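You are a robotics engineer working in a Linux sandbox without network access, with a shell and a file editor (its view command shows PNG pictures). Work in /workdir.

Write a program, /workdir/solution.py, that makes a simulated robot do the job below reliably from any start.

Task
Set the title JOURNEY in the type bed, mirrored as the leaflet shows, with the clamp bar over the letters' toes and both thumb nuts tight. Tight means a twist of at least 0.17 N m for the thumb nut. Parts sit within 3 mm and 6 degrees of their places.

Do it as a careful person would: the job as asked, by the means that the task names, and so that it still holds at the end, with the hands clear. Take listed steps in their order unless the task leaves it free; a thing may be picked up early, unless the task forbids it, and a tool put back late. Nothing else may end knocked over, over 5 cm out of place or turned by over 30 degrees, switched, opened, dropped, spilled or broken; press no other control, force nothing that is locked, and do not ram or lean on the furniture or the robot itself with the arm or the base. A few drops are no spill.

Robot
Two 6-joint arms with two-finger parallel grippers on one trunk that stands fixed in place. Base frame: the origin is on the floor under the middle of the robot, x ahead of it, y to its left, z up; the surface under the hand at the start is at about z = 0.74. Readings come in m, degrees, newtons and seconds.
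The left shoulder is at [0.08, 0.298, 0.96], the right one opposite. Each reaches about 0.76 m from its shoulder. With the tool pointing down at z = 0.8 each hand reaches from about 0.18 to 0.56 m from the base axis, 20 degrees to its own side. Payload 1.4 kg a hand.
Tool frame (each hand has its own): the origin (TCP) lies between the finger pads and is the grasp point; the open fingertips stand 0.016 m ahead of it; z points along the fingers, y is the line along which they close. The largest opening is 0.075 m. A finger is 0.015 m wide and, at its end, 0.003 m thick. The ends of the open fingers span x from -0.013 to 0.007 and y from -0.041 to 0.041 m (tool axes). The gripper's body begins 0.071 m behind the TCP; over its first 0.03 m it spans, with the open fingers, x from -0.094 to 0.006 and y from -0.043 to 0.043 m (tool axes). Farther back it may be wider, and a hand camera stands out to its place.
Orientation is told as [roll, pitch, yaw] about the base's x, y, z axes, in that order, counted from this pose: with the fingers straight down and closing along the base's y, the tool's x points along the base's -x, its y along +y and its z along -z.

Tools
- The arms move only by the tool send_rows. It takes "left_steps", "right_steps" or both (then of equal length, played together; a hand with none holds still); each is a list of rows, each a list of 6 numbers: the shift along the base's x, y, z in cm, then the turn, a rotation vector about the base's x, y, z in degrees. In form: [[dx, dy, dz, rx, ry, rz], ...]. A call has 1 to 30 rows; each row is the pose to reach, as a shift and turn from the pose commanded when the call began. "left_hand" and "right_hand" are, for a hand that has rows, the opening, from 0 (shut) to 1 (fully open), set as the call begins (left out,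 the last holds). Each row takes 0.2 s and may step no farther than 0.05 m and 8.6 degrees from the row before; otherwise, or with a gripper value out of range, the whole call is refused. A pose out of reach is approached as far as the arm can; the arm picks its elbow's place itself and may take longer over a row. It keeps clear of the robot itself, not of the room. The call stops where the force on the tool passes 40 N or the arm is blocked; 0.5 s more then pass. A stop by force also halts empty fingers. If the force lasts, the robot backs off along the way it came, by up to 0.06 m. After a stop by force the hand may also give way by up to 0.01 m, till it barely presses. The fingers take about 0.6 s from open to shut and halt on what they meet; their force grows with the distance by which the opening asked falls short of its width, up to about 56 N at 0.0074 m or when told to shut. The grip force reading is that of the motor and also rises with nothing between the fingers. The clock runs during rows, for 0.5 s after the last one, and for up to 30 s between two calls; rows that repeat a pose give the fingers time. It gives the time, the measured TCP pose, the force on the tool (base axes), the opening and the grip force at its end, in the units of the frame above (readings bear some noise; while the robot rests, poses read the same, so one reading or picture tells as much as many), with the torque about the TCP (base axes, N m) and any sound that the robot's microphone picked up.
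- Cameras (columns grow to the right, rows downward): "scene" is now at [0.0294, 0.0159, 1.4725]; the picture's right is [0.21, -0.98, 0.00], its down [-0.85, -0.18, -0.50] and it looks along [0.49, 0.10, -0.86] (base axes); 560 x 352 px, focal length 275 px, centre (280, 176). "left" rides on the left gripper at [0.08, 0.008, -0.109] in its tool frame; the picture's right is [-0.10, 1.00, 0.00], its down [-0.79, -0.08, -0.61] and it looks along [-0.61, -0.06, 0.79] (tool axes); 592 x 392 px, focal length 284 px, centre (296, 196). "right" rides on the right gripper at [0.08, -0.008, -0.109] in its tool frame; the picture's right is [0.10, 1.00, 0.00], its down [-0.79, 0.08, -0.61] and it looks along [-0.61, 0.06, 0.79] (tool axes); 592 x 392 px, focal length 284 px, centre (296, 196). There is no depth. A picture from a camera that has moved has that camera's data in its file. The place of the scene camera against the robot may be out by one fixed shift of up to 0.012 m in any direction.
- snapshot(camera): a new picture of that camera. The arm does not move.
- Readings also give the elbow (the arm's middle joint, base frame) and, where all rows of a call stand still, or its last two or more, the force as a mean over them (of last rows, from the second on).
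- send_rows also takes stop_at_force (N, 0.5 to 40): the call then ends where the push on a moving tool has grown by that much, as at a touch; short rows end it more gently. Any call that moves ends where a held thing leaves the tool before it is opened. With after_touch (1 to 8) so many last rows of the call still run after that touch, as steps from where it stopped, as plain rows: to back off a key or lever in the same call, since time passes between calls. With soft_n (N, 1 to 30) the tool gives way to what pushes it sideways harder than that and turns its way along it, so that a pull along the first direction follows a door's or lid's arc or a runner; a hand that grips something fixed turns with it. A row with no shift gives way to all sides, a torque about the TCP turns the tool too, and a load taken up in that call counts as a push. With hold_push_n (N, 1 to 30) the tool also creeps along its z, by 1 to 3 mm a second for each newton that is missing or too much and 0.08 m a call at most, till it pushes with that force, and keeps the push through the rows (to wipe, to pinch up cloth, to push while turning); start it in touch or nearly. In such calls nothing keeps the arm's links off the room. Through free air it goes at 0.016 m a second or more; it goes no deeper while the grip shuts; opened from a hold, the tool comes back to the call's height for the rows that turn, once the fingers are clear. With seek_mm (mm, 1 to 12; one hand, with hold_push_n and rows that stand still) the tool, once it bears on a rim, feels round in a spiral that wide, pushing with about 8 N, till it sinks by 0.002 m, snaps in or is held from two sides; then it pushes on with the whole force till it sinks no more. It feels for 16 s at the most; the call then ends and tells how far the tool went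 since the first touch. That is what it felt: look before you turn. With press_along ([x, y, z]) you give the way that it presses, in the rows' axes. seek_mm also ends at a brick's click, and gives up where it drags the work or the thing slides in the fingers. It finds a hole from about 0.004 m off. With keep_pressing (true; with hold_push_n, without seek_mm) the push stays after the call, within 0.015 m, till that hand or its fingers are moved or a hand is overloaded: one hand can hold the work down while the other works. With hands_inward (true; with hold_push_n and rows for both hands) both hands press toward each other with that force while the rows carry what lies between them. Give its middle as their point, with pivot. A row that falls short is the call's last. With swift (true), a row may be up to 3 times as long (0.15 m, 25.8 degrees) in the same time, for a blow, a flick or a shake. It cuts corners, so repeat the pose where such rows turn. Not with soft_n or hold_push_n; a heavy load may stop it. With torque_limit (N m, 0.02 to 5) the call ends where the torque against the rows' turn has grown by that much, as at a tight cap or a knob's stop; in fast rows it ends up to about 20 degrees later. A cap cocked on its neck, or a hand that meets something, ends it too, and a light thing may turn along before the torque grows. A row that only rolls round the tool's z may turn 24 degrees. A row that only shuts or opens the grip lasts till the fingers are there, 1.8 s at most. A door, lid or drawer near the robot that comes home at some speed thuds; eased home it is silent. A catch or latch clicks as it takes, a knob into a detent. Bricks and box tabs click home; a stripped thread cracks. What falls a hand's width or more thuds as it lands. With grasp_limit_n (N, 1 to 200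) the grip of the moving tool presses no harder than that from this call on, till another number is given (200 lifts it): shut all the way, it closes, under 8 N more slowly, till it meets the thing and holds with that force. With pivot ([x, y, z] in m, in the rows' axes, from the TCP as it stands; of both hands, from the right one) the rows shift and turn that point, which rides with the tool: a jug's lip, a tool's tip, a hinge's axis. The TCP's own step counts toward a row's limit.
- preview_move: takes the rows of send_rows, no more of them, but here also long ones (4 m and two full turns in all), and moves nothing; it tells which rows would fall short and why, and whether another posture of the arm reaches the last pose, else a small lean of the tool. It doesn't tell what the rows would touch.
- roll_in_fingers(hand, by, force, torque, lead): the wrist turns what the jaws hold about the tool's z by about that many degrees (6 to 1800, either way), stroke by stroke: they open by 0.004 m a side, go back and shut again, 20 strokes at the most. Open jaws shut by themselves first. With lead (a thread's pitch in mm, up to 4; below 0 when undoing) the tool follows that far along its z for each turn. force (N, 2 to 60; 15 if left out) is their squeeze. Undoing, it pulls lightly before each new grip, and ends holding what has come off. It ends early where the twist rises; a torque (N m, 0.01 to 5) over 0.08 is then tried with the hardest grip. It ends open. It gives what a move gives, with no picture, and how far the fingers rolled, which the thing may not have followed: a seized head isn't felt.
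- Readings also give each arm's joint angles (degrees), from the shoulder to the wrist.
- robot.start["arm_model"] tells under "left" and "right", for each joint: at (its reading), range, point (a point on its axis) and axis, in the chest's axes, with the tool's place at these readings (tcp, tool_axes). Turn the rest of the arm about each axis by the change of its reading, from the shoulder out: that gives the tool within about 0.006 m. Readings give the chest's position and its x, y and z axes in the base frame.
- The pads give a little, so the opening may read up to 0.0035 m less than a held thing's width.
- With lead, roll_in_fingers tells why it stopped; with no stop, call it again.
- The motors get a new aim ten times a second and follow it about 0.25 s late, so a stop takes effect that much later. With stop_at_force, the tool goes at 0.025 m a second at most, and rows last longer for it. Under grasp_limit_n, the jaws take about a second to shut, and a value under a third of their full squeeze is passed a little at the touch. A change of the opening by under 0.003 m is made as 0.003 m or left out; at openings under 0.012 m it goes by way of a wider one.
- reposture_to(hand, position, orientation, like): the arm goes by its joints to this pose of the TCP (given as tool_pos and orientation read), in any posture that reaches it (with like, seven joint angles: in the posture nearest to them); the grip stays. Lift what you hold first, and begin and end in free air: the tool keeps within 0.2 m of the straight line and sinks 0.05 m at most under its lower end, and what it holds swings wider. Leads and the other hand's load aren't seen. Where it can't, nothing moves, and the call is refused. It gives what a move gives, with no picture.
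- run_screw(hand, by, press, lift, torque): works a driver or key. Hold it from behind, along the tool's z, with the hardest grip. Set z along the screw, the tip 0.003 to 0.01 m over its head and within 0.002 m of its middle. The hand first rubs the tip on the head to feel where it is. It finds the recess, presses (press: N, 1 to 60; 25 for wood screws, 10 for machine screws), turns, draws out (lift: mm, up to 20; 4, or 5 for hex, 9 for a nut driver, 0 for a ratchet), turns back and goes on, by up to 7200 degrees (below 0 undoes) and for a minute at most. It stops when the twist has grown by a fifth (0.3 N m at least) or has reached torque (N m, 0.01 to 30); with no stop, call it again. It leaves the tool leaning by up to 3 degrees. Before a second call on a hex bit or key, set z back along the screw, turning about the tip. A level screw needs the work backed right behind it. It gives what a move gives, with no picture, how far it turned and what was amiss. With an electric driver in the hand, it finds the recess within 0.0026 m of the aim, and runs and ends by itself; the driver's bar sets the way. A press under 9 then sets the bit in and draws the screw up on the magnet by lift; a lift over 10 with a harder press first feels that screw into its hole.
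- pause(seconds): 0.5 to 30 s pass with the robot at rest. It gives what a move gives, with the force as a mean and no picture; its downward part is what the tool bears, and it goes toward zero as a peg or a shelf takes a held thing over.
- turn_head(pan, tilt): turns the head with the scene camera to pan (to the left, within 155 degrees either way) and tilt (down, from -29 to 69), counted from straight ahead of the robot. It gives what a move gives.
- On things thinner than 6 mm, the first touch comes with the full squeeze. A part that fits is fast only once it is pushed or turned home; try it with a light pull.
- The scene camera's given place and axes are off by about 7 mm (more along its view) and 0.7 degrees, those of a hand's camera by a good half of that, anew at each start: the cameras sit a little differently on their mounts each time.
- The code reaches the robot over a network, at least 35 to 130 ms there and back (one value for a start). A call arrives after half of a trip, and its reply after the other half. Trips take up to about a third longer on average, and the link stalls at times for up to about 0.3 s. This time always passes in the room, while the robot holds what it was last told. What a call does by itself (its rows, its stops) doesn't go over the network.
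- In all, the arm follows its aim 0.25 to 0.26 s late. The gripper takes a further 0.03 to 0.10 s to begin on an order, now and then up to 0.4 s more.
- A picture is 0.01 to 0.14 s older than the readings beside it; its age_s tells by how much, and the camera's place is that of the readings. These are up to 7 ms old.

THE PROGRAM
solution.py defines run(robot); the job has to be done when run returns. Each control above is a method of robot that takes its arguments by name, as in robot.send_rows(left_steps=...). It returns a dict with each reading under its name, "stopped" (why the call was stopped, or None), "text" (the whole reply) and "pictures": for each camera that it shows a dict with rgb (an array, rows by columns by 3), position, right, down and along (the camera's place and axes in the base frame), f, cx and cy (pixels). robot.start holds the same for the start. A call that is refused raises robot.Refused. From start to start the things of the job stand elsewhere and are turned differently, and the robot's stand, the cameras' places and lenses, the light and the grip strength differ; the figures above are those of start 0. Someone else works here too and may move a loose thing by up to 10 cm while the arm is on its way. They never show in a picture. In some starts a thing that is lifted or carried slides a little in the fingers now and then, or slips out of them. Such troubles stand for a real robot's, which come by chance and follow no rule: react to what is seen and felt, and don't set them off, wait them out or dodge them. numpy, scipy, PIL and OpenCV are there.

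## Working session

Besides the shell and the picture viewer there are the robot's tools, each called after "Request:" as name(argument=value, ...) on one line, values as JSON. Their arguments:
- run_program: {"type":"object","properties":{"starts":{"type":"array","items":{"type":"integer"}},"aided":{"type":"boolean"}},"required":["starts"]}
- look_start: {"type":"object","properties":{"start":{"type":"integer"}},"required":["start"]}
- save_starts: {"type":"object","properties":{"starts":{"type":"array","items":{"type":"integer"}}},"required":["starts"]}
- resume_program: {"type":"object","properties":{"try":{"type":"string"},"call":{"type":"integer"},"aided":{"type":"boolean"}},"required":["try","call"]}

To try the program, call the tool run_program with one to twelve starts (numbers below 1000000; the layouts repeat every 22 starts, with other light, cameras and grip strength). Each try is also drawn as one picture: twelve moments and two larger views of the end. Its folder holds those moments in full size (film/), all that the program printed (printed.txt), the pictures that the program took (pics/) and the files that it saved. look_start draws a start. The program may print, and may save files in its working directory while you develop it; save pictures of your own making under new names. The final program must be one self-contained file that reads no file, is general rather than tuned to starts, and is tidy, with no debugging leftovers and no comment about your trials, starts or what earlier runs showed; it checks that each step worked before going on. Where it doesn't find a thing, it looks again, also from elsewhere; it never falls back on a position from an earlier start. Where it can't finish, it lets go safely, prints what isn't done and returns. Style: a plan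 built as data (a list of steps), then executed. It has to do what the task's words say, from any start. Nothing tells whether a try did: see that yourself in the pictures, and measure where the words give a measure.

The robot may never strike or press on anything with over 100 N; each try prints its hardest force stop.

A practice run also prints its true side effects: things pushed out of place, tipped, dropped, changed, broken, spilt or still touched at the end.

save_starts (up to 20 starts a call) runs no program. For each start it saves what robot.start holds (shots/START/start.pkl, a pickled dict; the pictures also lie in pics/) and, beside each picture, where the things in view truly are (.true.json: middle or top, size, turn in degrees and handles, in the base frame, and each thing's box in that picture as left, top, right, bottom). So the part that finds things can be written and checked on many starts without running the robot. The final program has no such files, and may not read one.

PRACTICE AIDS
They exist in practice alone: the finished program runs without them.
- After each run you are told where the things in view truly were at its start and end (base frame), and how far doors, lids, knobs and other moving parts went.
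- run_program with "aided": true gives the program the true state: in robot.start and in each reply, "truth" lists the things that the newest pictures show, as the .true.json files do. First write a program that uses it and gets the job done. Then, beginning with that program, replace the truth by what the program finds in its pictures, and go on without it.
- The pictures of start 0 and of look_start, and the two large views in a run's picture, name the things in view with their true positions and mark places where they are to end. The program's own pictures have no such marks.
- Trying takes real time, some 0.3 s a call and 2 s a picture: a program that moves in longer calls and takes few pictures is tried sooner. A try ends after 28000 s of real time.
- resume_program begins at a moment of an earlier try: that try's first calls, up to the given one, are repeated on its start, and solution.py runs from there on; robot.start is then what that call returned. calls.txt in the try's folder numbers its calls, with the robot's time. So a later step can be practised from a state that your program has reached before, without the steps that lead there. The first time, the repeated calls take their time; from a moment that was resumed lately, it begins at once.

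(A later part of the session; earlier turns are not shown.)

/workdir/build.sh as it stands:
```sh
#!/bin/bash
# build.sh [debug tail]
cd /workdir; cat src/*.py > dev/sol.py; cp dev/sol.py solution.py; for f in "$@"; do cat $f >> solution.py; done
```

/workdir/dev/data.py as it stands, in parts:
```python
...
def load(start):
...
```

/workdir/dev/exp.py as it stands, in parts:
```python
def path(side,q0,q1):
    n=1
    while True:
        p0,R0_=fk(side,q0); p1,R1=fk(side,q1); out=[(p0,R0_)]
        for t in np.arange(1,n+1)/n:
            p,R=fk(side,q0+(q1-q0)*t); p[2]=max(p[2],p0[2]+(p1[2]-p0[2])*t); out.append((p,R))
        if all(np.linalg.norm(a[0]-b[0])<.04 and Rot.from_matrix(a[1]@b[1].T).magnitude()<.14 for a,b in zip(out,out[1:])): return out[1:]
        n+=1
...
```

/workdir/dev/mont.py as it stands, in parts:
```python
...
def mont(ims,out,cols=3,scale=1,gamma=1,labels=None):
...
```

```bash
cd /workdir && cat src/e_calibration.py src/f_overview.py src/g_finding.py
```

```text
# ---------------------------------------------------------------- learning the arms' errors from the type bed

ZERO_SPREAD = np.array([1.3, 0.8, 1.0, 1.8, 1.8, 2.2])
BED_SEEN = 0.62


def sight_bed(view, tool, bed, radius, flips):
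    """Finds the bed in a picture from a hand that may be tilted by some degrees against its readings."""
    wrist = move(*at(tool, (0, 0, -150)))
    leans = [move()] + [wrist @ lean(toward, 4) @ inv(wrist) for toward in range(0, 360, 60)]
    guesses = [error @ bed @ rz(flip + turn) for error in leans for flip in flips for turn in (-4, 0, 4)]
    return view.search(SHAPES["bed"], guesses, disc(radius, 3, range(-12, 13, 6)), belief(3, 15), 4 * len(flips))[0]


class Sighting:
    """The bed's pose against a hand's camera, with the joints' readings at that moment."""

    def __init__(self, arm, view, fit):
        self.arm, self.joints, self.seen = arm, inverse(arm.side, arm.read), inv(view.camera) @ fit.pose
        lever = np.eye(6)
        lever[3:, :3] = np.radians(np.cross(np.eye(3), fit.pose[:3, 3] - view.eye)).T
        spread = 12 * np.linalg.inv(fit.information) + lever @ np.linalg.inv(belief(0.25, 1.3)) @ lever.T
        self.weight = np.linalg.inv(np.linalg.cholesky(spread))

    def misfit(self, zero, bed):
        return self.weight @ apart(forward(self.arm.side, self.joints + zero) @ self.arm.mount @ self.seen, bed)


def reconcile(arms, sightings, rough):
    """Sets the joint zeros that make all sightings agree; gives the bed's pose and each sighting's misfit."""
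    def bed_at(values):
        return move(*values[:2]) @ rough @ rz(values[2])

    def misfits(values):
        zeros = dict(zip(arms, values[3:].reshape(-1, 6)))
        return np.concatenate([sighting.misfit(zeros[sighting.arm], bed_at(values)) for sighting in sightings]
                              + [zero / ZERO_SPREAD for zero in zeros.values()] + [values[:3] / (12, 12, 0.8)])

    best = optimize.least_squares(misfits, np.zeros(3 + 6 * len(arms)), loss="soft_l1", f_scale=2, max_nfev=20)
    for arm, zero in zip(arms, best.x[3:].reshape(-1, 6)):
        arm.zero = zero
    return bed_at(best.x), length(best.fun[:6 * len(sightings)].reshape(-1, 6))

# ---------------------------------------------------------------- the table as the scene camera shows it

def round_kernel(radius):
    return cv2.getStructuringElement(cv2.MORPH_ELLIPSE, (2 * radius + 1, 2 * radius + 1))


def opened(mask, radius):
    return cv2.morphologyEx(mask.astype(np.uint8), cv2.MORPH_OPEN, round_kernel(radius)) > 0


def largest_patch(mask):
    labels, _ = ndimage.label(mask)
    return labels == 1 + np.bincount(labels.ravel(), minlength=2)[1:].argmax()


class Overview:
    """Rough places of the bed and the boards, the spots where small things lie, and where the free table ends."""

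    CELL, CORNER = 3.0, np.array([186.0, -720.0])
    CELLS = np.insert(np.moveaxis(np.mgrid[:235, :480], 0, -1) * CELL + CORNER, 2, TABLE + 4, -1)

    def __init__(self, picture, error):
        axes = np.array([picture["right"], picture["down"], picture["along"]]).T
        self.view = View(picture, error @ pose(axes, 1000 * np.array(picture["position"])))
        x, y = self.CELLS[..., 0], self.CELLS[..., 1]
        logs = np.log(sample(self.view.colour, self.view.pixels(self.CELLS)) + 1)
        logs -= np.median(logs[(x > 240) & (x < 600) & (np.abs(y) < 450)], 0)
        warmth, light = logs[..., 0] - logs[..., 2], logs.mean(-1)
        smooth = ndimage.gaussian_gradient_magnitude(light, 1) < 0.022
        plain = opened(self.view.shows(self.CELLS) & smooth & (np.abs(warmth) < 0.16) & (light > -0.6), 3)
        hull = cv2.convexHull(cv2.findNonZero(largest_patch(plain).astype(np.uint8)))
        table = cv2.fillConvexPoly(np.zeros(plain.shape, np.uint8), hull, 1) > 0
        wood, dark = table & (warmth > 0.25), table & (warmth < 0.25) & (light < -0.55)
        self.things, covered = [], np.zeros(plain.shape, bool)
        for name, mask in (("bed", dark), *((board, wood) for board in BOARDS)):
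            for thing in self.rectangles(mask & ~covered, name):
                self.things.append(thing)
                covered |= thing.distance(self.CELLS) < 20
        labels, _ = ndimage.label(opened(~largest_patch(plain | covered), 12))
        beyond = np.isin(labels, np.r_[labels[-1], labels[:, 0], labels[:, -1]]) & (labels > 0)
        self.room = self.CELL * (3 + ndimage.distance_transform_edt(~beyond) - ndimage.distance_transform_edt(beyond))
        cells = self.CELLS[opened(wood, 1) & (self.room > 6) & (x > 220)]
        _, groups = np.unique(cells // 30, axis=0, return_inverse=True)
        self.spots = np.array([cells[groups == group].mean(0) + (0, 0, 10) for group in set(groups)]).reshape(-1, 3)

    def rectangles(self, mask, name):
        """This flat, four-sided thing where it covers the mask best, if it does so anywhere."""
        size = np.ptp(SHAPES[name].corners[:, :2], axis=0)
        coarse = cv2.blur(mask.astype(np.float32), (2, 2))[::2, ::2]
        around = np.moveaxis(np.mgrid[-27:28, -27:28], 0, -1) * 2 * self.CELL
        found = []
        for turn in range(0, 180, 3):
            outside = (np.abs(around @ rz(turn)[:2, :2]) - size / 2).max(-1)
            template = np.where(outside < 0, 1, -0.7 * (outside < 15)) / (outside < 0).sum()
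            match = cv2.filter2D(coarse, -1, template.astype(np.float32), borderType=cv2.BORDER_CONSTANT)
            found.append((match.max(), turn, *np.unravel_index(match.argmax(), match.shape)))
        match, turn, row, column = max(found)
        guesses = [move(*self.CELLS[2 * row, 2 * column, :2], TABLE) @ rz(turn + quarter) for quarter in (0, 90)]
        fits = self.view.search(SHAPES[name], guesses, disc(9, 1.5), belief((0.1, 0.1, 3), (6, 6, 0.1)), 2, (2, 1, 1))
        return [Thing(name, level(fits[0].pose, TABLE))] if match > 0.45 else []

    def room_at(self, points):
        """How far places are from whatever stands tall at the table's back, or from the table's end."""
        cells = np.round((points[..., :2] - self.CORNER) / self.CELL).astype(int)
        return self.room[tuple(np.moveaxis(np.clip(cells, 0, np.subtract(self.room.shape, 1)), -1, 0))]

# ---------------------------------------------------------------- finding things in a hand camera's picture

FLAT = belief((0.5, 0.5, 4), (8, 8, 2))         # how well the pose of a thing is known that lies flat
ASKEW = belief(6, 4)
SURE = 0.72                                     # the score from which a fit is believed
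WINDOW = np.insert(np.moveaxis(np.mgrid[-11:12, -11:12], 0, -1).reshape(-1, 2) * 1.5, 2, 0, 1)
GLYPH_TURNS = list(itertools.product(WIDTHS, range(0, 360, 10)))


@functools.cache
def glyph_templates():
    """For each letter and turn: which points of the window lie on its face, and the pattern of ink there."""
    faces, patterns = [], []
    for name, turn in GLYPH_TURNS:
        points = at(rz(-turn), WINDOW)[:, :2]
        face = (np.abs(points) < (WIDTHS[name] / 2 - 0.5, HALF_DEPTH - 0.5)).all(1)
        ink = SHAPES[name].glyph.inked(points)
        faces.append(face)
        patterns.append(unit(face * (ink - ink[face].mean())))
    return np.array(faces, np.float32).T, np.array(patterns, np.float32).T


def laid_flat(name, frame):
    """The nearest pose in which this thing can rest on a level top, and how many degrees away that is."""
    upwards = np.array([rest[2, :3] for rest in RESTS[name]])
    if name == "nut":
        upwards = np.c_[np.outer(length(upwards[:, :2]), unit(frame[2, :2])), upwards[:, 2]]
    upward = frame[:3, :3] @ upwards[(upwards @ frame[2, :3]).argmax()]
    off = math.degrees(math.acos(min(1.0, upward[2])))
    middle = move(*at(frame, SHAPES[name].middle))
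    return middle @ lean(math.degrees(math.atan2(upward[1], upward[0])), -off) @ inv(middle) @ frame, off


class Finder:
    """Looks for the loose things in one view, given the flat things that they may lie on."""

    def __init__(self, view, flat_things, overview):
        self.view, self.flat, self.overview = view, flat_things, overview

    def cells(self):
        cells = np.insert(np.moveaxis(np.mgrid[-130:131, -130:131], 0, -1) * 2.0 + self.view.eye[:2], 2, 0, -1)
        cells[..., 2] = ndimage.uniform_filter(floor_at(cells, self.flat), 7) + 12
        return cells

    def peaks(self, mask, radius, least):
        """Places over the table at which a disc of this radius is well filled by the mask, the fullest first."""
        kernel = round_kernel(radius // 2).astype(np.float32)
        filled = sample(mask.astype(np.float32) * self.view.free, self.view.pixels(self.cells))
        filled *= (self.overview.room_at(self.cells) > 0) & (self.cells[..., 0] > 205)
        filled = cv2.GaussianBlur(cv2.filter2D(filled, -1, kernel / kernel.sum()), (0, 0), 2)
        tops = (filled == ndimage.maximum_filter(filled, 11)) & (filled > least)
        spots = self.cells[tops][np.argsort(-filled[tops])]
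        return [spot for spot in spots if self.view.has(spot, 9)]

    def grounded(self, name, frame):
        """Slides a pose along the line of sight until it rests on what is under it; also gives the trust in it."""
        laid, off = laid_flat(name, frame)
        frame, trust = (laid, FLAT) if off < (2 if name == "bar" else 9) else (frame, ASKEW)
        middle, corners = at(frame, SHAPES[name].middle), at(frame, SHAPES[name].corners)
        lowest = corners[:, 2].min()
        bearing = middle + (corners - middle) * 0.3 if trust is FLAT else corners[corners[:, 2] < lowest + 3]
        drop = lowest - np.sort(floor_at(bearing, self.flat))[len(bearing) // 2]
        return move(*(middle - self.view.eye) * drop / (self.view.eye[2] - middle[2])) @ frame, trust

    def fitted(self, name, frame, trust, reaches=(2, 1.5, 1, 1)):
        shape = SHAPES[name]
        fit = self.view.fit(shape, frame, trust, reaches)
        read = shape.shows_glyph(at(inv(fit.pose), self.view.eye))
        ink = self.view.ink_match(shape.glyph, fit.pose) - 0.55 if read else 0
        unlikely = 0.06 * (laid_flat(name, fit.pose)[1] > 4)
        return Thing(name, fit.pose, fit.score * min(1.0, fit.shown / 0.8) + 0.5 * ink,
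                     fit.evidence * (1 - unlikely) + 120 * ink)

    def refined(self, name, frame):
        return self.fitted(name, *self.grounded(name, frame))

    def best_of(self, guesses, radius, keep):
        """Scans (name, pose) guesses, fits the most promising ones and gives the best two, refined."""
        shifts = disc(radius, 1.5)
        rough = []
        for name, frame in guesses:
            frame, trust = self.grounded(name, frame)
            rough.append((*self.view.scan(SHAPES[name], frame, shifts, 60), name, trust))
        rough.sort(key=lambda entry: -entry[1])
        fits = ranked(self.fitted(name, frame, trust, (3, 2, 2, 1.5, 1)) for frame, _, name, trust in rough[:keep])
        return ranked(self.refined(thing.name, thing.pose) for thing in fits[:2])

    def leans_at(self, spot):
        """How a thing there may lean on the edge of something flat."""
        around = disc(18, 3)
        heights = floor_at(spot + around, self.flat)
        uphill = (heights - heights.mean()) @ around
        return [lean(math.degrees(math.atan2(uphill[1], uphill[0])), -20)] if np.ptp(heights) > 3 else []

    def read_letter(self, spot):
        """The letters that may stand or lean face up about this spot, going by the pattern of ink."""
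        faces, patterns = glyph_templates()
        middles, guesses = disc(16.5, 1.5), []
        for leaning in [move()] + self.leans_at(spot):
            plane = move(*spot) @ leaning @ move(z=11)
            colour = sample(self.view.colour, self.view.pixels(at(plane, middles[:, None] + WINDOW)))
            ink = colour[..., 2] - 1.5 * colour[..., 0]
            ink -= ink.mean()
            match = ink @ patterns / np.sqrt(np.maximum(ink ** 2 @ faces - (ink @ faces) ** 2 / faces.sum(0), 1))
            names = []
            for index in np.argsort(-match.max(0))[:12]:
                name, turn = GLYPH_TURNS[index]
                if name not in names and len(names) < 3 and match[:, index].max() > 0.45:
                    names.append(name)
                    face = plane @ move(*middles[match[:, index].argmax()])
                    guesses += [(name, face @ rz(turn + flip) @ move(z=-FACE))
                                for flip in ((0, 180) if name in "ONS" else (0,))]
        return self.best_of(guesses, 3, 8)

    def tumbled(self, names, spot, rotations):
        guesses = [(name, move(*spot - at(rotation, SHAPES[name].middle)) @ rotation)
                   for name in names for rotation in rotations]
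        return self.best_of(guesses, 7.5, 8)

    def letter_at(self, spot, thorough=False):
        found = self.read_letter(spot)
        if not found or found[0].score < 0.85:
            leans = [move()] + ([lean(toward, 22) for toward in range(0, 360, 60)] if thorough else [])
            blocks = self.tumbled(["letter 20 wide"], spot, [leaning @ rz(turn) @ rest for leaning in leans
                                                             for turn in range(0, 360, 15) for rest in RESTS["J"][1:]])
            for block in blocks:
                found += [self.refined(name, self.as_width(block, name)) for name in UNREAD]
        return ranked(found)[0]

    @staticmethod
    def as_width(block, name):
        """The pose of a letter of another width that has the same upper side."""
        return block.pose @ move(round(block.pose[2, 0]) * (LETTERS[block.name] - LETTERS[name]) / 2)

    def nut_at(self, spot):
        askew = [rz(turn) @ ry(slope) for slope in (22, 48, 70, 90, 115, 155) for turn in range(0, 360, 20)]
        return ranked(self.tumbled(["nut"], spot, [move(), ry(180)]) + self.tumbled(["nut"], spot, askew))[0]

    def bar_at(self, knob):
        guesses = [move(*self.view.on_plane(self.view.pixels(knob), TABLE + height + 20)) @ rz(turn) @ ry(pitch)
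                   @ move(z=-20) for height, pitch in ((0, 0), (8, 0), (6, 4), (6, -4)) for turn in range(0, 180, 3)]
        fit = self.view.search(SHAPES["bar"], guesses, disc(4, 2), belief((5, 2, 4), (6, 6, 3)), 4)[0]
        return Thing("bar", fit.pose, fit.score + 0.12, fit.evidence)

    def things(self, wanted=lambda spot: True, thorough=False):
        """Everything loose that shows in the view, at such spots as are wanted."""
        red, green, _ = np.moveaxis(np.log(self.view.colour), -1, 0)
        knob = red - green > 0.6
        brass = (self.view.warmth > 1.05) & ~knob
        found = [self.bar_at(spot) for spot in self.peaks(knob, 8, 0.4)[:1] if wanted(spot)]
        found += [self.nut_at(spot) for spot in self.peaks(brass, 12, 0.4) if wanted(spot)]
        warm = (self.view.warmth > 0.33) & (self.view.free > 0)
        off_board = self.view.without([thing for thing in self.flat if thing.name in BOARDS]).free > 0
        dim = green < (np.percentile(green[warm & ~off_board], 65) - 0.3 if (warm & ~off_board).any() else 0)
        letter = np.where(off_board, warm, dim & ndimage.maximum_filter(warm, 7))
        letter &= (self.view.without(found).free > 0) & ~ndimage.maximum_filter(knob | brass, 3)
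        for spot in self.peaks(letter, 12, 0.3)[:14]:
            if wanted(spot) and all(thing.distance(spot) > 5 for thing in found if thing.score > SURE):
                found.append(self.letter_at(spot, thorough))
        return found
```

```bash
cd /workdir && cat /tmp/collect.py; cat /tmp/det.py; cat dev/trace.py; cat dev/data.py; ls dev runs shots | head -150
```

```text
import pickle,time
def run(robot):
    t0=time.process_time()
    arms=[Arm(robot,s) for s in SIDES]
    log=dict(cal=[],survey=[])
    for a in arms: a.place_camera(robot.start['pictures'][a.side]); a.park()
    robot.turn_head(pan=0,tilt=54)
    r=robot.snapshot(camera='scene'); log['scene']=r['pictures']['scene']; tr=r['truth']; log['truth']=tr
    th=tr['things'] if isinstance(tr,dict) else tr
    if isinstance(th,dict): th=th['scene']
    b=[t for t in th if t['name']=='type bed'][0]
    rng=np.random.default_rng(int(b['yaw'])%360)
    rough=move(b['centre'][0]*1000+rng.normal()*8,b['centre'][1]*1000+rng.normal()*8,TABLE)@rz(b['yaw']+rng.normal()+180*rng.integers(2))
    bed=rough; S=[]
    try:
      for a in arms:
        used=[]
        for k in range(6):
            c=[t for d in (220,260) for t in a.viewpoints(at(bed,(0,0,10)),d) if at(t,hand_points(FULL_GAP))[:,0].max()<600]
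            Q=np.array([inverse(a.side,t) for t in c])
            if used: sc=np.min([length((Q-u)*(1,1,1,1,1,.4)) for u in used],0)
            else: sc=np.array([abs(t[:3,1]@bed[:3,0]) for t in c])+np.array([-t[2,2] for t in c])
            i=sc.argmax(); used.append(Q[i])
            a.travel(c[i]); v=a.view(); 
            f=sight_bed(v,a.tool,bed,45 if not any(s.arm is a for s in S) else 24,(0,) if S else (0,180))
            log['cal'].append((a.side,a.read,v.picture,f.score,inv(v.camera)@f.pose,f.information,v.camera))
            if f.score>BED_SEEN:
                S.append(Sighting(a,v,f))
                if len(S)==1 and f.pose[:3,0]@rough[:3,0]<0: rough=rough@rz(180)
                a.place_camera(v.picture)
                bed,m=reconcile(arms,S,rough)
            print(a.side[0],len(c),round(f.score,2),end='; ')
        a.park()
      print('\nmisfit',m.round(1),'bed',bed[:2,3].round(1),round(heading(bed),1),b['centre'],b['yaw'],[a.zero.round(1) for a in arms])
      log['bed']=bed; log['zero']=[a.zero for a in arms]; log['mount']=[a.mount for a in arms]; log['mounts']=[a.mounts for a in arms]
      for a in arms:
        pts=[np.r_[np.array(t['centre'][:2])*1000,TABLE+15] for t in th if (('letter' in t['name']) if a.side=='left' else ('nut' in t['name'] or 'bar' in t['name']))]
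        for rep,(d,n) in enumerate(((240,2),(190,1))):
          need=np.full(len(pts),n); P=np.array(pts); eyes=[]
          while need.max()>0 and len(eyes)<7:
            tg=P[need.argmax()]
            c=[t for off in disc(40,40) for t in a.viewpoints(tg+off,d) if at(t,hand_points(FULL_GAP))[:,0].max()<640]
            if not c: need[need.argmax()]=0; continue
            def seen(t):
                cam=t@a.mount; l=at(inv(cam),P); u=l[:,:2]/l[:,2:]*284
                return (abs(u[:,0])<220)&(u[:,1]>-165)&(u[:,1]<-55)&(length(l)<d*1.3)
            def score(t):
                e=(t@a.mount)[:3,3]; steep=unit(e-P)[:,2]
                return (seen(t)*(need>0)*steep**2).sum()+2*seen(t)[need.argmax()]-sum(max(0,1-length(e-x)/100) for x in eyes)
            t=max(c,key=score); i=need.argmax(); s=seen(t); s[i]=True; need=need-s; eyes.append((t@a.mount)[:3,3])
            a.travel(t); v=a.view(); log['survey'].append((a.side,a.read,v.picture,v.camera,np.packbits(v.free),d))
        a.park()
    except Trouble as e: print('TROUBLE',e)
    for k in ('cal','survey'):
        for e in log[k]: e[2]['rgb']=cv2.imencode('.png',np.asarray(e[2]['rgb']))[1]
    pickle.dump(log,open('log.pkl','wb')); print(len(log['survey']),'cpu',round(time.process_time()-t0))
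import sys,time; sys.path.insert(0,'/workdir/dev')
from data import *
def flats(v,o):
    out=[]
    for t in o.things:
        t=Thing(t.name,t.pose)
        if t.name=='bed': t.pose=o.bed
        P,_=v.edges_of(t.shape,t.pose)
        if v.shows(P).mean()>.15:
            f=v.search(t.shape,[t.pose@rz(a+b) for a in (-2,0,2) for b in ((0,90) if t.name=='letter board' else (0,))],disc(24,2),belief((.5,.5,1.5),(6,6,2)),3)[0]
            t.score=f.score
            if f.score>.45: t.pose=level(f.pose,TABLE); t.dz=f.pose[2,3]-TABLE; t.tl=tilt(f.pose)
        out.append(t)
    return out
def job(s):
    L=load(s); R=[]
    if not L['views']: return R
    o=overview(L); o.bed=L['bed']; T=true_things(L,s)
    b=[t for t in T if t['name']=='type bed'][0]; G=L['bed']@inv(move(b['centre'][0]*1000,b['centre'][1]*1000,TABLE)@rz(b['yaw']))
    for i,v in enumerate(L['views']):
        t0=time.process_time(); F=flats(v,o); found=[t for t in Finder(v,F,o).things()]
        R.append(dict(s=s,i=i,F=F,found=found,G=G,T=T,eye=v.eye,cpu=time.process_time()-t0))
    return R
if __name__=='__main__':
    import multiprocessing as mp
    R=sum(mp.Pool(2).map(job,[int(a) for a in sys.argv[1:]] or range(44,66)),[])
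    pickle.dump(R,open('/tmp/det.pkl','wb')); print(len(R),np.mean([r['cpu'] for r in R]))

import pickle,time,traceback
class Spy:
    def __init__(s,robot): s._r=robot; s.start=robot.start; s.Refused=robot.Refused; s.n=0; s.f=open('trace.txt','w'); s.truth=robot.start.get('truth')
    def note(s,*a): print('   #',*a,file=s.f,flush=True)
    def __getattr__(s,name):
        fn=getattr(s._r,name)
        def call(**kw):
            short={k:(f'{len(v)} rows last {np.round(v[-1],2).tolist()}' if k.endswith('steps') else v) for k,v in kw.items()}
            try: r=fn(**kw)
            except Exception as e:
                print('EXC',name,short,e,file=s.f,flush=True); raise
            s.n+=1
            if 'truth' in r and name=='snapshot': s.truth=r['truth']
            side=kw.get('hand') or ('left' if 'left_steps' in kw else 'right')
            head=' | '.join(l for l in r.get('text','').split('\n') if not l.startswith(('left_','right_','time_s','chest','head pan')))[:420] if name!='snapshot' else ''
            print(s.n,name,short,*[r.get(side+k) for k in ('_tool_pos','_contact_force','_finger_gap','_joint angles') if side+k in r],head,file=s.f,flush=True)
            return r
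        return call
_run=run
def run(robot):
    global SPY
    SPY=Spy(robot); _run(SPY)
import sys,pickle,glob,json; sys.path.insert(0,'/workdir/dev')
from sol import *
from mont import *
def load(start):
    f=sorted(glob.glob(f'/workdir/runs/01[123]_start{start}/log.pkl'))[-1]
    L=pickle.load(open(f,'rb'))
    for k in ('cal','survey'):
        for e in L[k]: e[2]['rgb']=cv2.imdecode(e[2]['rgb'],1)
    th={(t['name'],t['centre'][0]//0.02,t['centre'][1]//0.02):t for t in L['truth']}
    L['views']=[]
    for side,read,pic,cam,free,d in L['survey']:
        v=View(pic,cam); v.free=np.unpackbits(free).reshape(v.free.shape); v.side=side; v.d=d; v.read=read; L['views'].append(v)
    return L
def scene_view(p):
    return View(p,pose(np.array([p['right'],p['down'],p['along']]).T,1000*np.array(p['position'])))
def draw(v,things,s=2,gamma=1,extra=()):
    im=cv2.resize((255*(np.asarray(v.picture['rgb'])/255.)**gamma).astype(np.uint8),None,fx=s,fy=s,interpolation=cv2.INTER_CUBIC)
    for t in things:
        P,_=v.edges_of(t.shape,t.pose)
        for u in v.pixels(P): cv2.circle(im,tuple(np.round((u+.5)*s-.5).astype(int).tolist()),0,(0,255,0),-1)
        u=v.pixels(t.middle); cv2.putText(im,t.name.replace('letter ','').replace(' wide','')+(' %.2f'%t.score if hasattr(t,'score') else ''),(int(np.clip(u[0],-999,999)*s)-20,int(np.clip(u[1],-999,999)*s-20*s)),0,0.5,(255,0,255),1)
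    for p in extra:
        u=v.pixels(np.array(p)); cv2.circle(im,(int(u[0]*s),int(u[1]*s)),3,(255,0,0),-1)
    return im
def overview(L):
    o=Overview(L['scene'],move()); b=o.things[0].pose; bed=L['bed']
    if b[:3,0]@bed[:3,0]<0: b=b@rz(180)
    return Overview(L['scene'],bed@inv(b))
def true_things(L,s):
    th={}
    for f in glob.glob(f'/workdir/shots/{s%22}/pics/*.true.json'):
        for t in json.load(open(f))['things']: th[(t['name'],round(t['centre'][0],2),round(t['centre'][1],2))]=t
    out=list(L['truth'])
    for t in th.values():
        if all(length(np.subtract(t['centre'],u['centre']))>0.02 or t['name']!=u['name'] for u in out): out.append(t)
    return out
dev:
ba.py
base0.py
data.py
dbg.py
eng.py
exp.py
hand.py
kin.py
mont.py
sol.py
trace.py

runs:
002_start1
004_start0
005_start0
006_start0
007_start29
007_start7
007_start9
008_start13
008_start15
008_start4
008_start5
009_start15
009_start4
010_start23
010_start24
011_start44
011_start51
012_start45
012_start46
012_start47
012_start48
012_start49
012_start50
012_start52
012_start53
012_start54
012_start55
013_start45
013_start56
013_start57
013_start58
013_start59
013_start60
013_start61
013_start62
013_start63
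013_start64
013_start65

shots:
0
1
10
11
12
13
14
15
16
17
18
19
2
20
21
22
23
3
4
5
6
7
8
9
```

View /workdir/start0/pics/000_scene.png

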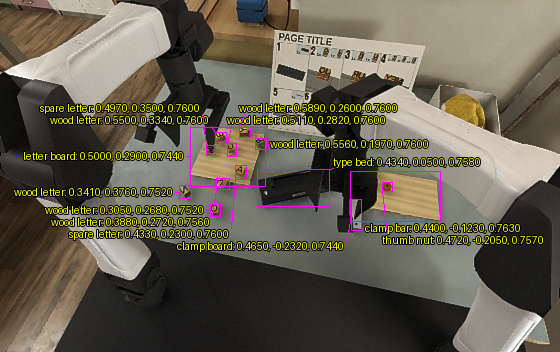

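```bash
cd /workdir && ls; cat summ.py; python3 summ.py 0; cat shots/0/pics/000_scene.true.json | head -c 3000; ls runs/00*/; cat dev/mont.py
```

```text
build.sh
dev
pics
runs
shots
solution.py
src
start0
summ.py
import json,glob,pickle,sys
for s in map(int,sys.argv[1:]):
    th={}
    for f in glob.glob(f'shots/{s}/pics/*.true.json'):
        for t in json.load(open(f))['things']:
            th[(t['name'],tuple(t['centre']))]=t
    d=pickle.load(open(f'shots/{s}/start.pkl','rb'))
    print('== start',s,d['left_tool_pos'],d['right_tool_pos'],d['head pan, tilt'],d['chest position'], [round(p['f']) for p in d['pictures'].values()])
    for k,t in sorted(th.items()):
        print('  ',t['name'][:12],t['centre'],t['size'][0] if 'letter' in t['name'] else '', t['yaw'],t['tilt'] or '',end=';')
    print()
== start 0 [0.3413, 0.272, 1.0063] [0.27, -0.0357, 0.9598] [11.9, 59.8] [-0.0002, 0.0002, 0.96] [275, 284, 284]
   clamp bar [0.44, -0.123, 0.763]  2.0 ;   clamp board [0.465, -0.232, 0.744]  -90.0 ;   letter board [0.5, 0.29, 0.744] 0.19 -90.0 ;   spare letter [0.433, 0.23, 0.76] 0.024 -96.0 ;   spare letter [0.497, 0.35, 0.76] 0.018 -87.0 ;   thumb nut [0.472, -0.205, 0.757]  157.0 ;   thumb nut [0.525, -0.168, 0.757]  100.0 ;   type bed [0.434, 0.05, 0.758]  -65.0 ;   wood letter [0.305, 0.268, 0.752] 0.022 107.0 ;   wood letter [0.341, 0.376, 0.752] 0.022 146.0 ;   wood letter [0.388, 0.272, 0.756] 0.016 68.0 22;   wood letter [0.511, 0.282, 0.76] 0.02 -59.0 ;   wood letter [0.55, 0.334, 0.76] 0.018 -140.0 ;   wood letter [0.556, 0.197, 0.76] 0.02 49.0 ;   wood letter [0.589, 0.26, 0.76] 0.024 14.0 ;
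{"time_s": 0.0, "things": [{"name": "type bed", "centre": [0.434, 0.05, 0.758], "size": [0.234, 0.084, 0.036], "yaw": -65.0, "tilt": 0, "foot_top_z": [0.74, 0.776], "box": [257, 169, 329, 206]}, {"name": "wood letter", "centre": [0.388, 0.272, 0.756], "size": [0.016, 0.032, 0.023], "yaw": 68.0, "tilt": 22, "foot_top_z": [0.74, 0.773], "box": [216, 178, 229, 189]}, {"name": "wood letter", "centre": [0.305, 0.268, 0.752], "size": [0.022, 0.032, 0.023], "yaw": 107.0, "tilt": 0, "foot_top_z": [0.74, 0.763], "box": [210, 204, 220, 216]}, {"name": "wood letter", "centre": [0.511, 0.282, 0.76], "size": [0.02, 0.032, 0.023], "yaw": -59.0, "tilt": 0, "foot_top_z": [0.748, 0.771], "box": [227, 143, 236, 156]}, {"name": "wood letter", "centre": [0.556, 0.197, 0.76], "size": [0.02, 0.032, 0.023], "yaw": 49.0, "tilt": 0, "foot_top_z": [0.748, 0.771], "box": [255, 138, 266, 149]}, {"name": "wood letter", "centre": [0.341, 0.376, 0.752], "size": [0.022, 0.032, 0.023], "yaw": 146.0, "tilt": 0, "foot_top_z": [0.74, 0.763], "box": [179, 185, 191, 198]}, {"name": "wood letter", "centre": [0.55, 0.334, 0.76], "size": [0.018, 0.032, 0.023], "yaw": -140.0, "tilt": 0, "foot_top_z": [0.748, 0.771], "box": [215, 132, 226, 143]}, {"name": "wood letter", "centre": [0.589, 0.26, 0.76], "size": [0.024, 0.032, 0.023], "yaw": 14.0, "tilt": 0, "foot_top_z": [0.748, 0.771], "box": [239, 127, 250, 137]}, {"name": "clamp bar", "centre": [0.44, -0.123, 0.763], "size": [0.226, 0.027, 0.03], "yaw": 2.0, "tilt": 0, "foot_top_z": [0.748, 0.778], "box": [351, 199, 361, 230]}, {"name": "thumb nut", "centre": [0.525, -0.168, 0.757], "size": [0.025, 0.025, 0.018], "yaw": 100.0, "tilt": 0, "foot_top_z": [0.748, 0.766]}, {"name": "thumb nut", "centre": [0.472, -0.205, 0.757], "size": [0.025, 0.025, 0.018], "yaw": 157.0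, "tilt": 0, "foot_top_z": [0.748, 0.766], "box": [382, 182, 392, 191]}, {"name": "spare letter", "centre": [0.433, 0.23, 0.76], "size": [0.024, 0.032, 0.023], "yaw": -96.0, "tilt": 0, "foot_top_z": [0.748, 0.771], "box": [235, 165, 246, 179]}, {"name": "spare letter", "centre": [0.497, 0.35, 0.76], "size": [0.018, 0.032, 0.023], "yaw": -87.0, "tilt": 0, "foot_top_z": [0.748, 0.771], "box": [206, 145, 215, 155]}, {"name": "letter board", "centre": [0.5, 0.29, 0.744], "size": [0.19, 0.2, 0.008], "yaw": -90.0, "tilt": 0, "foot_top_z": [0.74, 0.748], "box": [190, 127, 265, 186]}, {"name": "clamp board", "centre": [0.465, -0.232, 0.744], "size": [0.245, 0.13, 0.008], "yaw": -90.0, "tilt": 0, "foot_top_z": [0.74, 0.748], "box": [350, 171, 440, 221]}]}runs/002_start1/:
pics

runs/004_start0/:
calls.txt
film
film.png
pics
printed.txt
solution.py

runs/005_start0/:
calls.txt
film
film.png
log.pkl
pics
printed.txt
solution.py

runs/006_start0/:
calls.txt
film
film.png
pics
printed.txt
solution.py

runs/007_start29/:
calls.txt
film
film.png
log.pkl
pics
printed.txt
solution.py

runs/007_start7/:
calls.txt
film
film.png
log.pkl
pics
printed.txt
solution.py

runs/007_start9/:
calls.txt
film
film.png
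log.pkl
pics
printed.txt
solution.py

runs/008_start13/:
calls.txt
film
film.png
pics
printed.txt
solution.py

runs/008_start15/:
calls.txt
film
film.png
log.pkl
pics
printed.txt
solution.py

runs/008_start4/:
calls.txt
film
film.png
log.pkl
pics
printed.txt
solution.py

runs/008_start5/:
calls.txt
film
film.png
log.pkl
pics
printed.txt
solution.py

runs/009_start15/:
calls.txt
film
film.png
log.pkl
pics
printed.txt
solution.py

runs/009_start4/:
calls.txt
film
film.png
log.pkl
pics
printed.txt
solution.py
import sys,pickle,numpy as np,cv2
def mont(ims,out,cols=3,scale=1,gamma=1,labels=None):
    o=[]
    for i,im in enumerate(ims):
        im=(255*(im/255.)**gamma).astype(np.uint8)
        if scale!=1: im=cv2.resize(im,None,fx=scale,fy=scale,interpolation=cv2.INTER_CUBIC)
        im=np.ascontiguousarray(im)
        cv2.putText(im,str(labels[i] if labels else i),(5,18),0,0.6,(255,255,0),2); o.append(im)
    H=max(i.shape[0] for i in o);W=max(i.shape[1] for i in o)
    rows=(len(o)+cols-1)//cols
    M=np.zeros((rows*H,cols*W,3),np.uint8)
    for i,im in enumerate(o): M[i//cols*H:i//cols*H+im.shape[0],i%cols*W:i%cols*W+im.shape[1]]=im
    cv2.imwrite(out,M[...,::-1])
def zoom(im,x0,y0,x1,y1,s,gamma=1,grid=20):
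    c=(255*(im[y0:y1,x0:x1]/255.)**gamma).astype(np.uint8)
    c=cv2.resize(c,None,fx=s,fy=s,interpolation=cv2.INTER_CUBIC)
    if grid:
        for x in range((x0+grid-1)//grid*grid,x1,grid):
            X=int((x-x0+.5)*s); cv2.putText(c,str(x),(X+2,10),0,0.4,(255,255,0),1)
            for y in range((y0+grid-1)//grid*grid,y1,grid):
                cv2.circle(c,(X,int((y-y0+.5)*s)),1,(0,255,0),-1)
        for y in range((y0+grid-1)//grid*grid,y1,grid):
            cv2.putText(c,str(y),(2,int((y-y0+.5)*s)-2),0,0.4,(255,255,0),1)
    return c
def stack(ims,out,vert=True):
    if vert:
        W=max(i.shape[1] for i in ims); M=np.vstack([np.pad(i,((0,0),(0,W-i.shape[1]),(0,0))) for i in ims])
    else:
        H=max(i.shape[0] for i in ims); M=np.hstack([np.pad(i,((0,H-i.shape[0]),(0,0),(0,0))) for i in ims])
    cv2.imwrite(out,M[...,::-1])
```

```bash
cd /workdir && export OMP_NUM_THREADS=1 OPENBLAS_NUM_THREADS=1 && ./build.sh && cat > /tmp/v.py <<'E'
import sys; sys.path.insert(0,'/workdir/dev')
from data import *
L=load(44)
ims=[e[2]['rgb'] for e in L['cal'][:2]]+[v.picture['rgb'] for v in (L['views'][0],L['views'][-1])]
mont(ims,'/tmp/a.png',2,1.5,0.8)
E
python3 /tmp/v.py; for i in $(seq 0 21); do python3 summ.py $i | tr ';' '\n' | grep -E "type bed|clamp bar|nut" | tr '\n' ';' | sed 's/  */ /g'; echo; done
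```

```text
 clamp bar [0.44, -0.123, 0.763] 2.0 ; thumb nut [0.472, -0.205, 0.757] 157.0 ; thumb nut [0.525, -0.168, 0.757] 100.0 ; type bed [0.434, 0.05, 0.758] -65.0 ;
 clamp bar [0.486, -0.496, 0.763] -175.0 ; thumb nut [0.494, -0.244, 0.752] -5.0 90; thumb nut [0.537, -0.429, 0.757] -115.0 ; type bed [0.429, -0.084, 0.758] 170.0 ;
 clamp bar [0.541, -0.368, 0.763] 10.0 4; thumb nut [0.381, -0.286, 0.752] 85.0 90; thumb nut [0.513, -0.226, 0.757] -94.0 ; type bed [0.441, -0.011, 0.758] 86.0 ;
 clamp bar [0.542, -0.253, 0.755] 123.0 ; thumb nut [0.379, -0.331, 0.752] 114.0 90; thumb nut [0.43, -0.377, 0.757] 169.0 ; type bed [0.395, -0.048, 0.758] -177.0 ;
 clamp bar [0.459, -0.148, 0.763] 144.0 ; thumb nut [0.405, -0.304, 0.757] -4.0 ; thumb nut [0.461, -0.301, 0.757] -38.0 ; type bed [0.452, 0.089, 0.758] -79.0 ;
 clamp bar [0.496, -0.192, 0.763] 14.0 ; thumb nut [0.41, -0.299, 0.757] -152.0 ; thumb nut [0.446, -0.383, 0.757] -93.0 ; type bed [0.477, -0.013, 0.758] 103.0 ;
 clamp bar [0.508, -0.24, 0.763] -92.0 ; thumb nut [0.432, -0.353, 0.757] 151.0 ; thumb nut [0.433, -0.216, 0.757] -45.0 ; type bed [0.396, 0.027, 0.758] -85.0 ;
 clamp bar [0.558, -0.235, 0.763] -74.0 ; thumb nut [0.442, -0.305, 0.749] -99.0 ; thumb nut [0.461, -0.395, 0.749] 3.0 ; type bed [0.54, 0.009, 0.758] 172.0 ;
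 clamp bar [0.534, -0.262, 0.761] -78.0 11; thumb nut [0.412, -0.413, 0.757] 76.0 ; thumb nut [0.464, -0.364, 0.757] -132.0 ; type bed [0.475, -0.008, 0.758] 22.0 ;
 clamp bar [0.552, -0.354, 0.763] -96.0 ; thumb nut [0.443, -0.279, 0.752] 87.0 90; thumb nut [0.472, -0.452, 0.757] -179.0 ; type bed [0.478, -0.069, 0.758] 142.0 ;
 clamp bar [0.558, -0.229, 0.763] -86.0 ; thumb nut [0.482, -0.313, 0.757] -133.0 ; thumb nut [0.506, -0.128, 0.757] -105.0 ; type bed [0.484, 0.065, 0.758] 167.0 ;
 clamp bar [0.57, -0.218, 0.763] 14.0 ; thumb nut [0.426, -0.313, 0.752] 85.0 90; thumb nut [0.508, -0.463, 0.749] 89.0 ; type bed [0.463, -0.051, 0.758] 144.0 ;
 clamp bar [0.411, -0.325, 0.763] 49.0 ; thumb nut [0.39, -0.179, 0.751] 112.0 49; type bed [0.461, 0.032, 0.758] 168.0 ;
 clamp bar [0.471, -0.258, 0.763] 176.0 ; thumb nut [0.4, -0.368, 0.752] 116.0 90; thumb nut [0.471, -0.345, 0.757] -17.0 ; type bed [0.418, -0.042, 0.758] 38.0 ;
 clamp bar [0.501, -0.462, 0.763] -101.0 ; thumb nut [0.408, -0.487, 0.757] 23.0 ; thumb nut [0.447, -0.31, 0.757] 169.0 ; type bed [0.421, -0.123, 0.758] 85.0 ;
 clamp bar [0.507, -0.361, 0.763] -85.0 ; thumb nut [0.374, -0.402, 0.749] 114.0 180; thumb nut [0.458, -0.364, 0.757] 0.0 ; type bed [0.496, -0.023, 0.758] -171.0 ;
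 clamp bar [0.458, -0.301, 0.763] -1.0 ; thumb nut [0.449, -0.401, 0.757] -67.0 ; type bed [0.443, -0.06, 0.758] -162.0 ;
 clamp bar [0.492, -0.087, 0.763] 176.0 ; thumb nut [0.435, -0.16, 0.751] -160.0 50; thumb nut [0.476, -0.229, 0.757] 62.0 ; type bed [0.443, 0.127, 0.758] 176.0 ;
 clamp bar [0.531, -0.35, 0.763] -119.0 7; thumb nut [0.388, -0.274, 0.75] -171.0 7; thumb nut [0.459, -0.518, 0.752] 4.0 90; type bed [0.409, -0.094, 0.758] 84.0 ;
 clamp bar [0.442, -0.41, 0.763] -3.0 ; thumb nut [0.393, -0.52, 0.752] 171.0 90; thumb nut [0.457, -0.29, 0.757] -98.0 ; type bed [0.438, -0.096, 0.758] -154.0 ;
 clamp bar [0.519, -0.269, 0.763] 88.0 ; thumb nut [0.425, -0.265, 0.757] -80.0 ; thumb nut [0.468, -0.422, 0.751] -69.0 53; type bed [0.454, -0.021, 0.758] -2.0 ;
 clamp bar [0.431, -0.339, 0.763] -163.0 ; thumb nut [0.394, -0.14, 0.757] 47.0 ; thumb nut [0.51, -0.199, 0.757] -67.0 ; type bed [0.478, 0.03, 0.758] -59.0 ;
```

View /tmp/a.png

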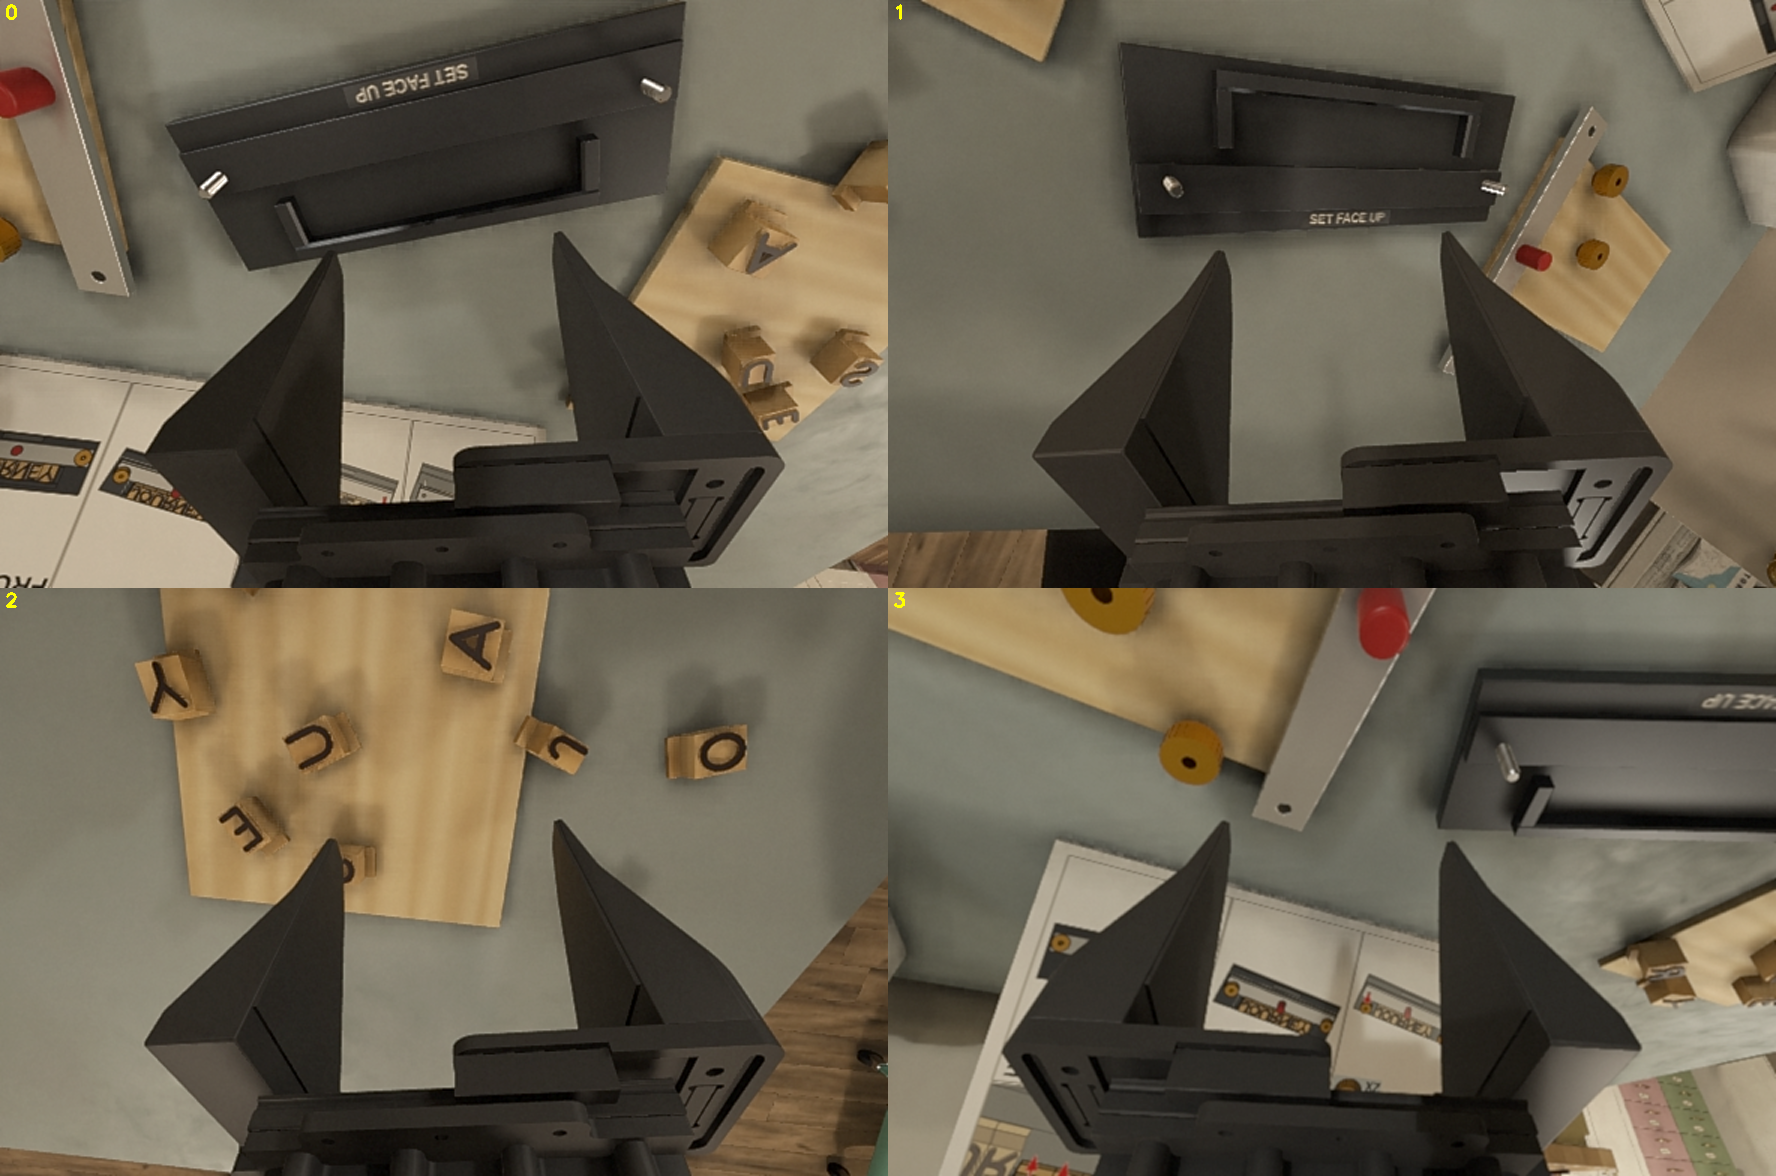

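```bash
cd /workdir && ls pics | head; ls runs/010_start23/film; cat runs/010_start23/printed.txt | tail -20; python3 -c "
import cv2
for f in ['runs/010_start23/film.png']: print(cv2.imread(f).shape)"
```

```text
00_0s.png
01_6s.png
02_6s.png
03_6s.png
04_11s.png
05_16s.png
06_21s.png
07_26s.png
08_32s.png
09_32s.png
10_37s.png
11_37s.png
(1000, 1280, 3)
```

View /workdir/runs/010_start23/film.png

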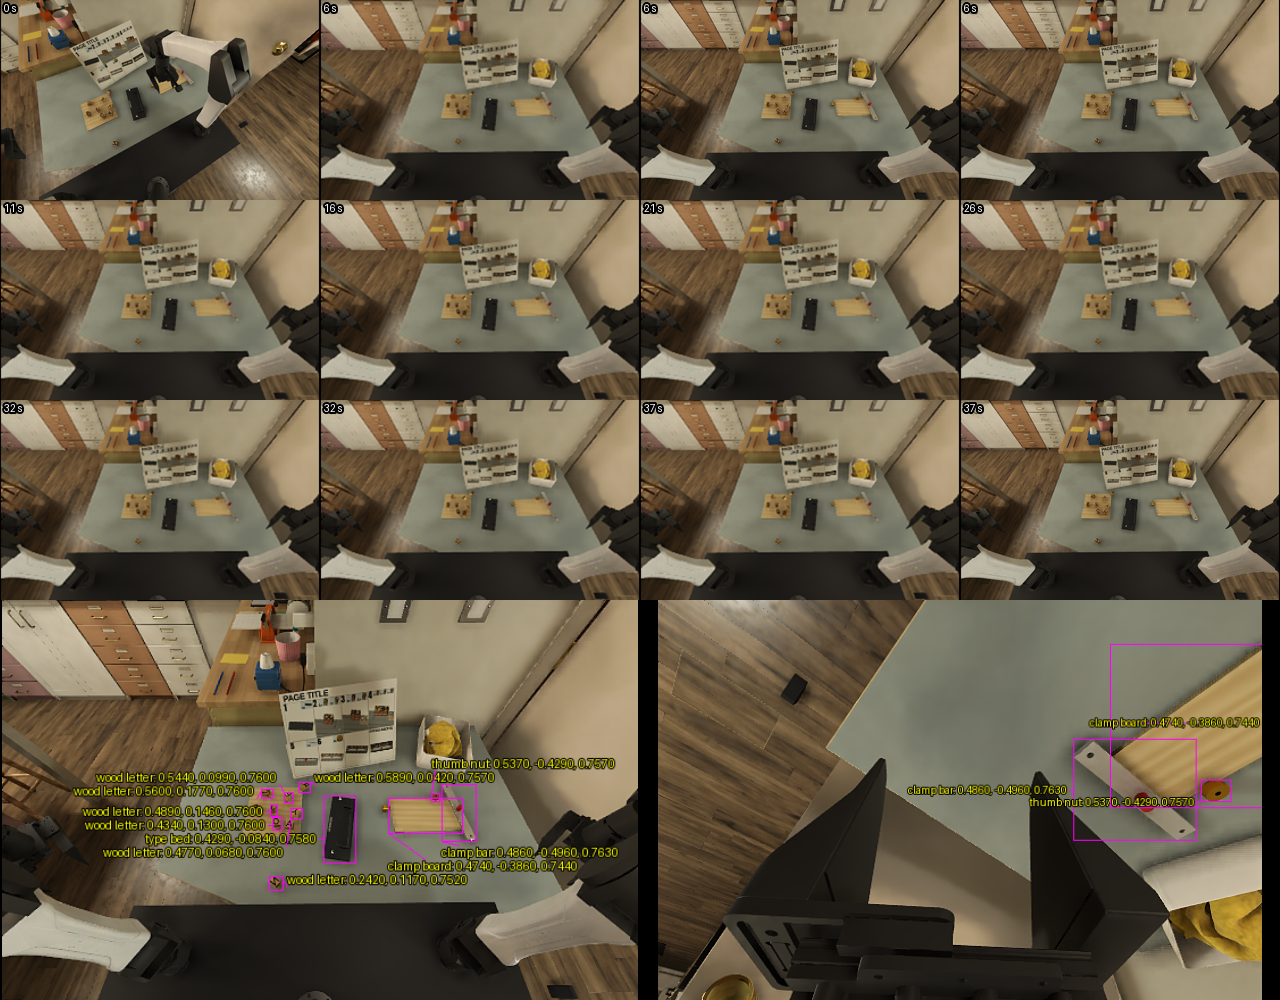

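```bash
cd /workdir && ls runs/004_start0/pics runs/005_start0/pics runs/006_start0/pics | head -120; cat > /tmp/v.py <<'E'
import sys,glob; sys.path.insert(0,'/workdir/dev')
from mont import *
fs=sorted(glob.glob('/workdir/runs/00[46]_start0/pics/*t.png'))
mont([cv2.imread(f)[...,::-1] for f in fs],'/tmp/a.png',6,0.5,1,[f[16:17]+f[-14:-4] for f in fs])
E
python3 /tmp/v.py
```

```text
runs/004_start0/pics:
000_left.json
000_left.png
000_right.json
000_right.png
000_scene.json
000_scene.png
005_scene.json
005_scene.png
007_right.json
007_right.png
009_right.json
009_right.png
012_right.json
012_right.png
014_right.json
014_right.png
016_right.json
016_right.png
019_right.json
019_right.png
022_right.json
022_right.png
025_right.json
025_right.png
027_right.json
027_right.png
029_right.json
029_right.png

runs/005_start0/pics:
000_left.json
000_left.png
000_right.json
000_right.png
000_scene.json
000_scene.png
006_right.json
006_right.png
008_right.json
008_right.png
010_right.json
010_right.png
013_right.json
013_right.png
015_right.json
015_right.png
017_right.json
017_right.png
020_right.json
020_right.png
022_right.json
022_right.png
026_right.json
026_right.png
028_right.json
028_right.png
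030_right.json
030_right.png
033_right.json
033_right.png
035_right.json
035_right.png
037_right.json
037_right.png
039_right.json
039_right.png
042_right.json
042_right.png
044_right.json
044_right.png
046_right.json
046_right.png
049_right.json
049_right.png
051_right.json
051_right.png
053_right.json
053_right.png
056_right.json
056_right.png
058_right.json
058_right.png
061_right.json
061_right.png
063_right.json
063_right.png
066_right.json
066_right.png
068_right.json
068_right.png
071_right.json
071_right.png
073_right.json
073_right.png
076_right.json
076_right.png
078_right.json
078_right.png
081_right.json
081_right.png
083_right.json
083_right.png
086_right.json
086_right.png
088_right.json
088_right.png
091_right.json
091_right.png
098_left.json
098_left.png
100_left.json
100_left.png
105_left.json
105_left.png
107_left.json
107_left.png
109_left.json
109_left.png
113_left.json
```

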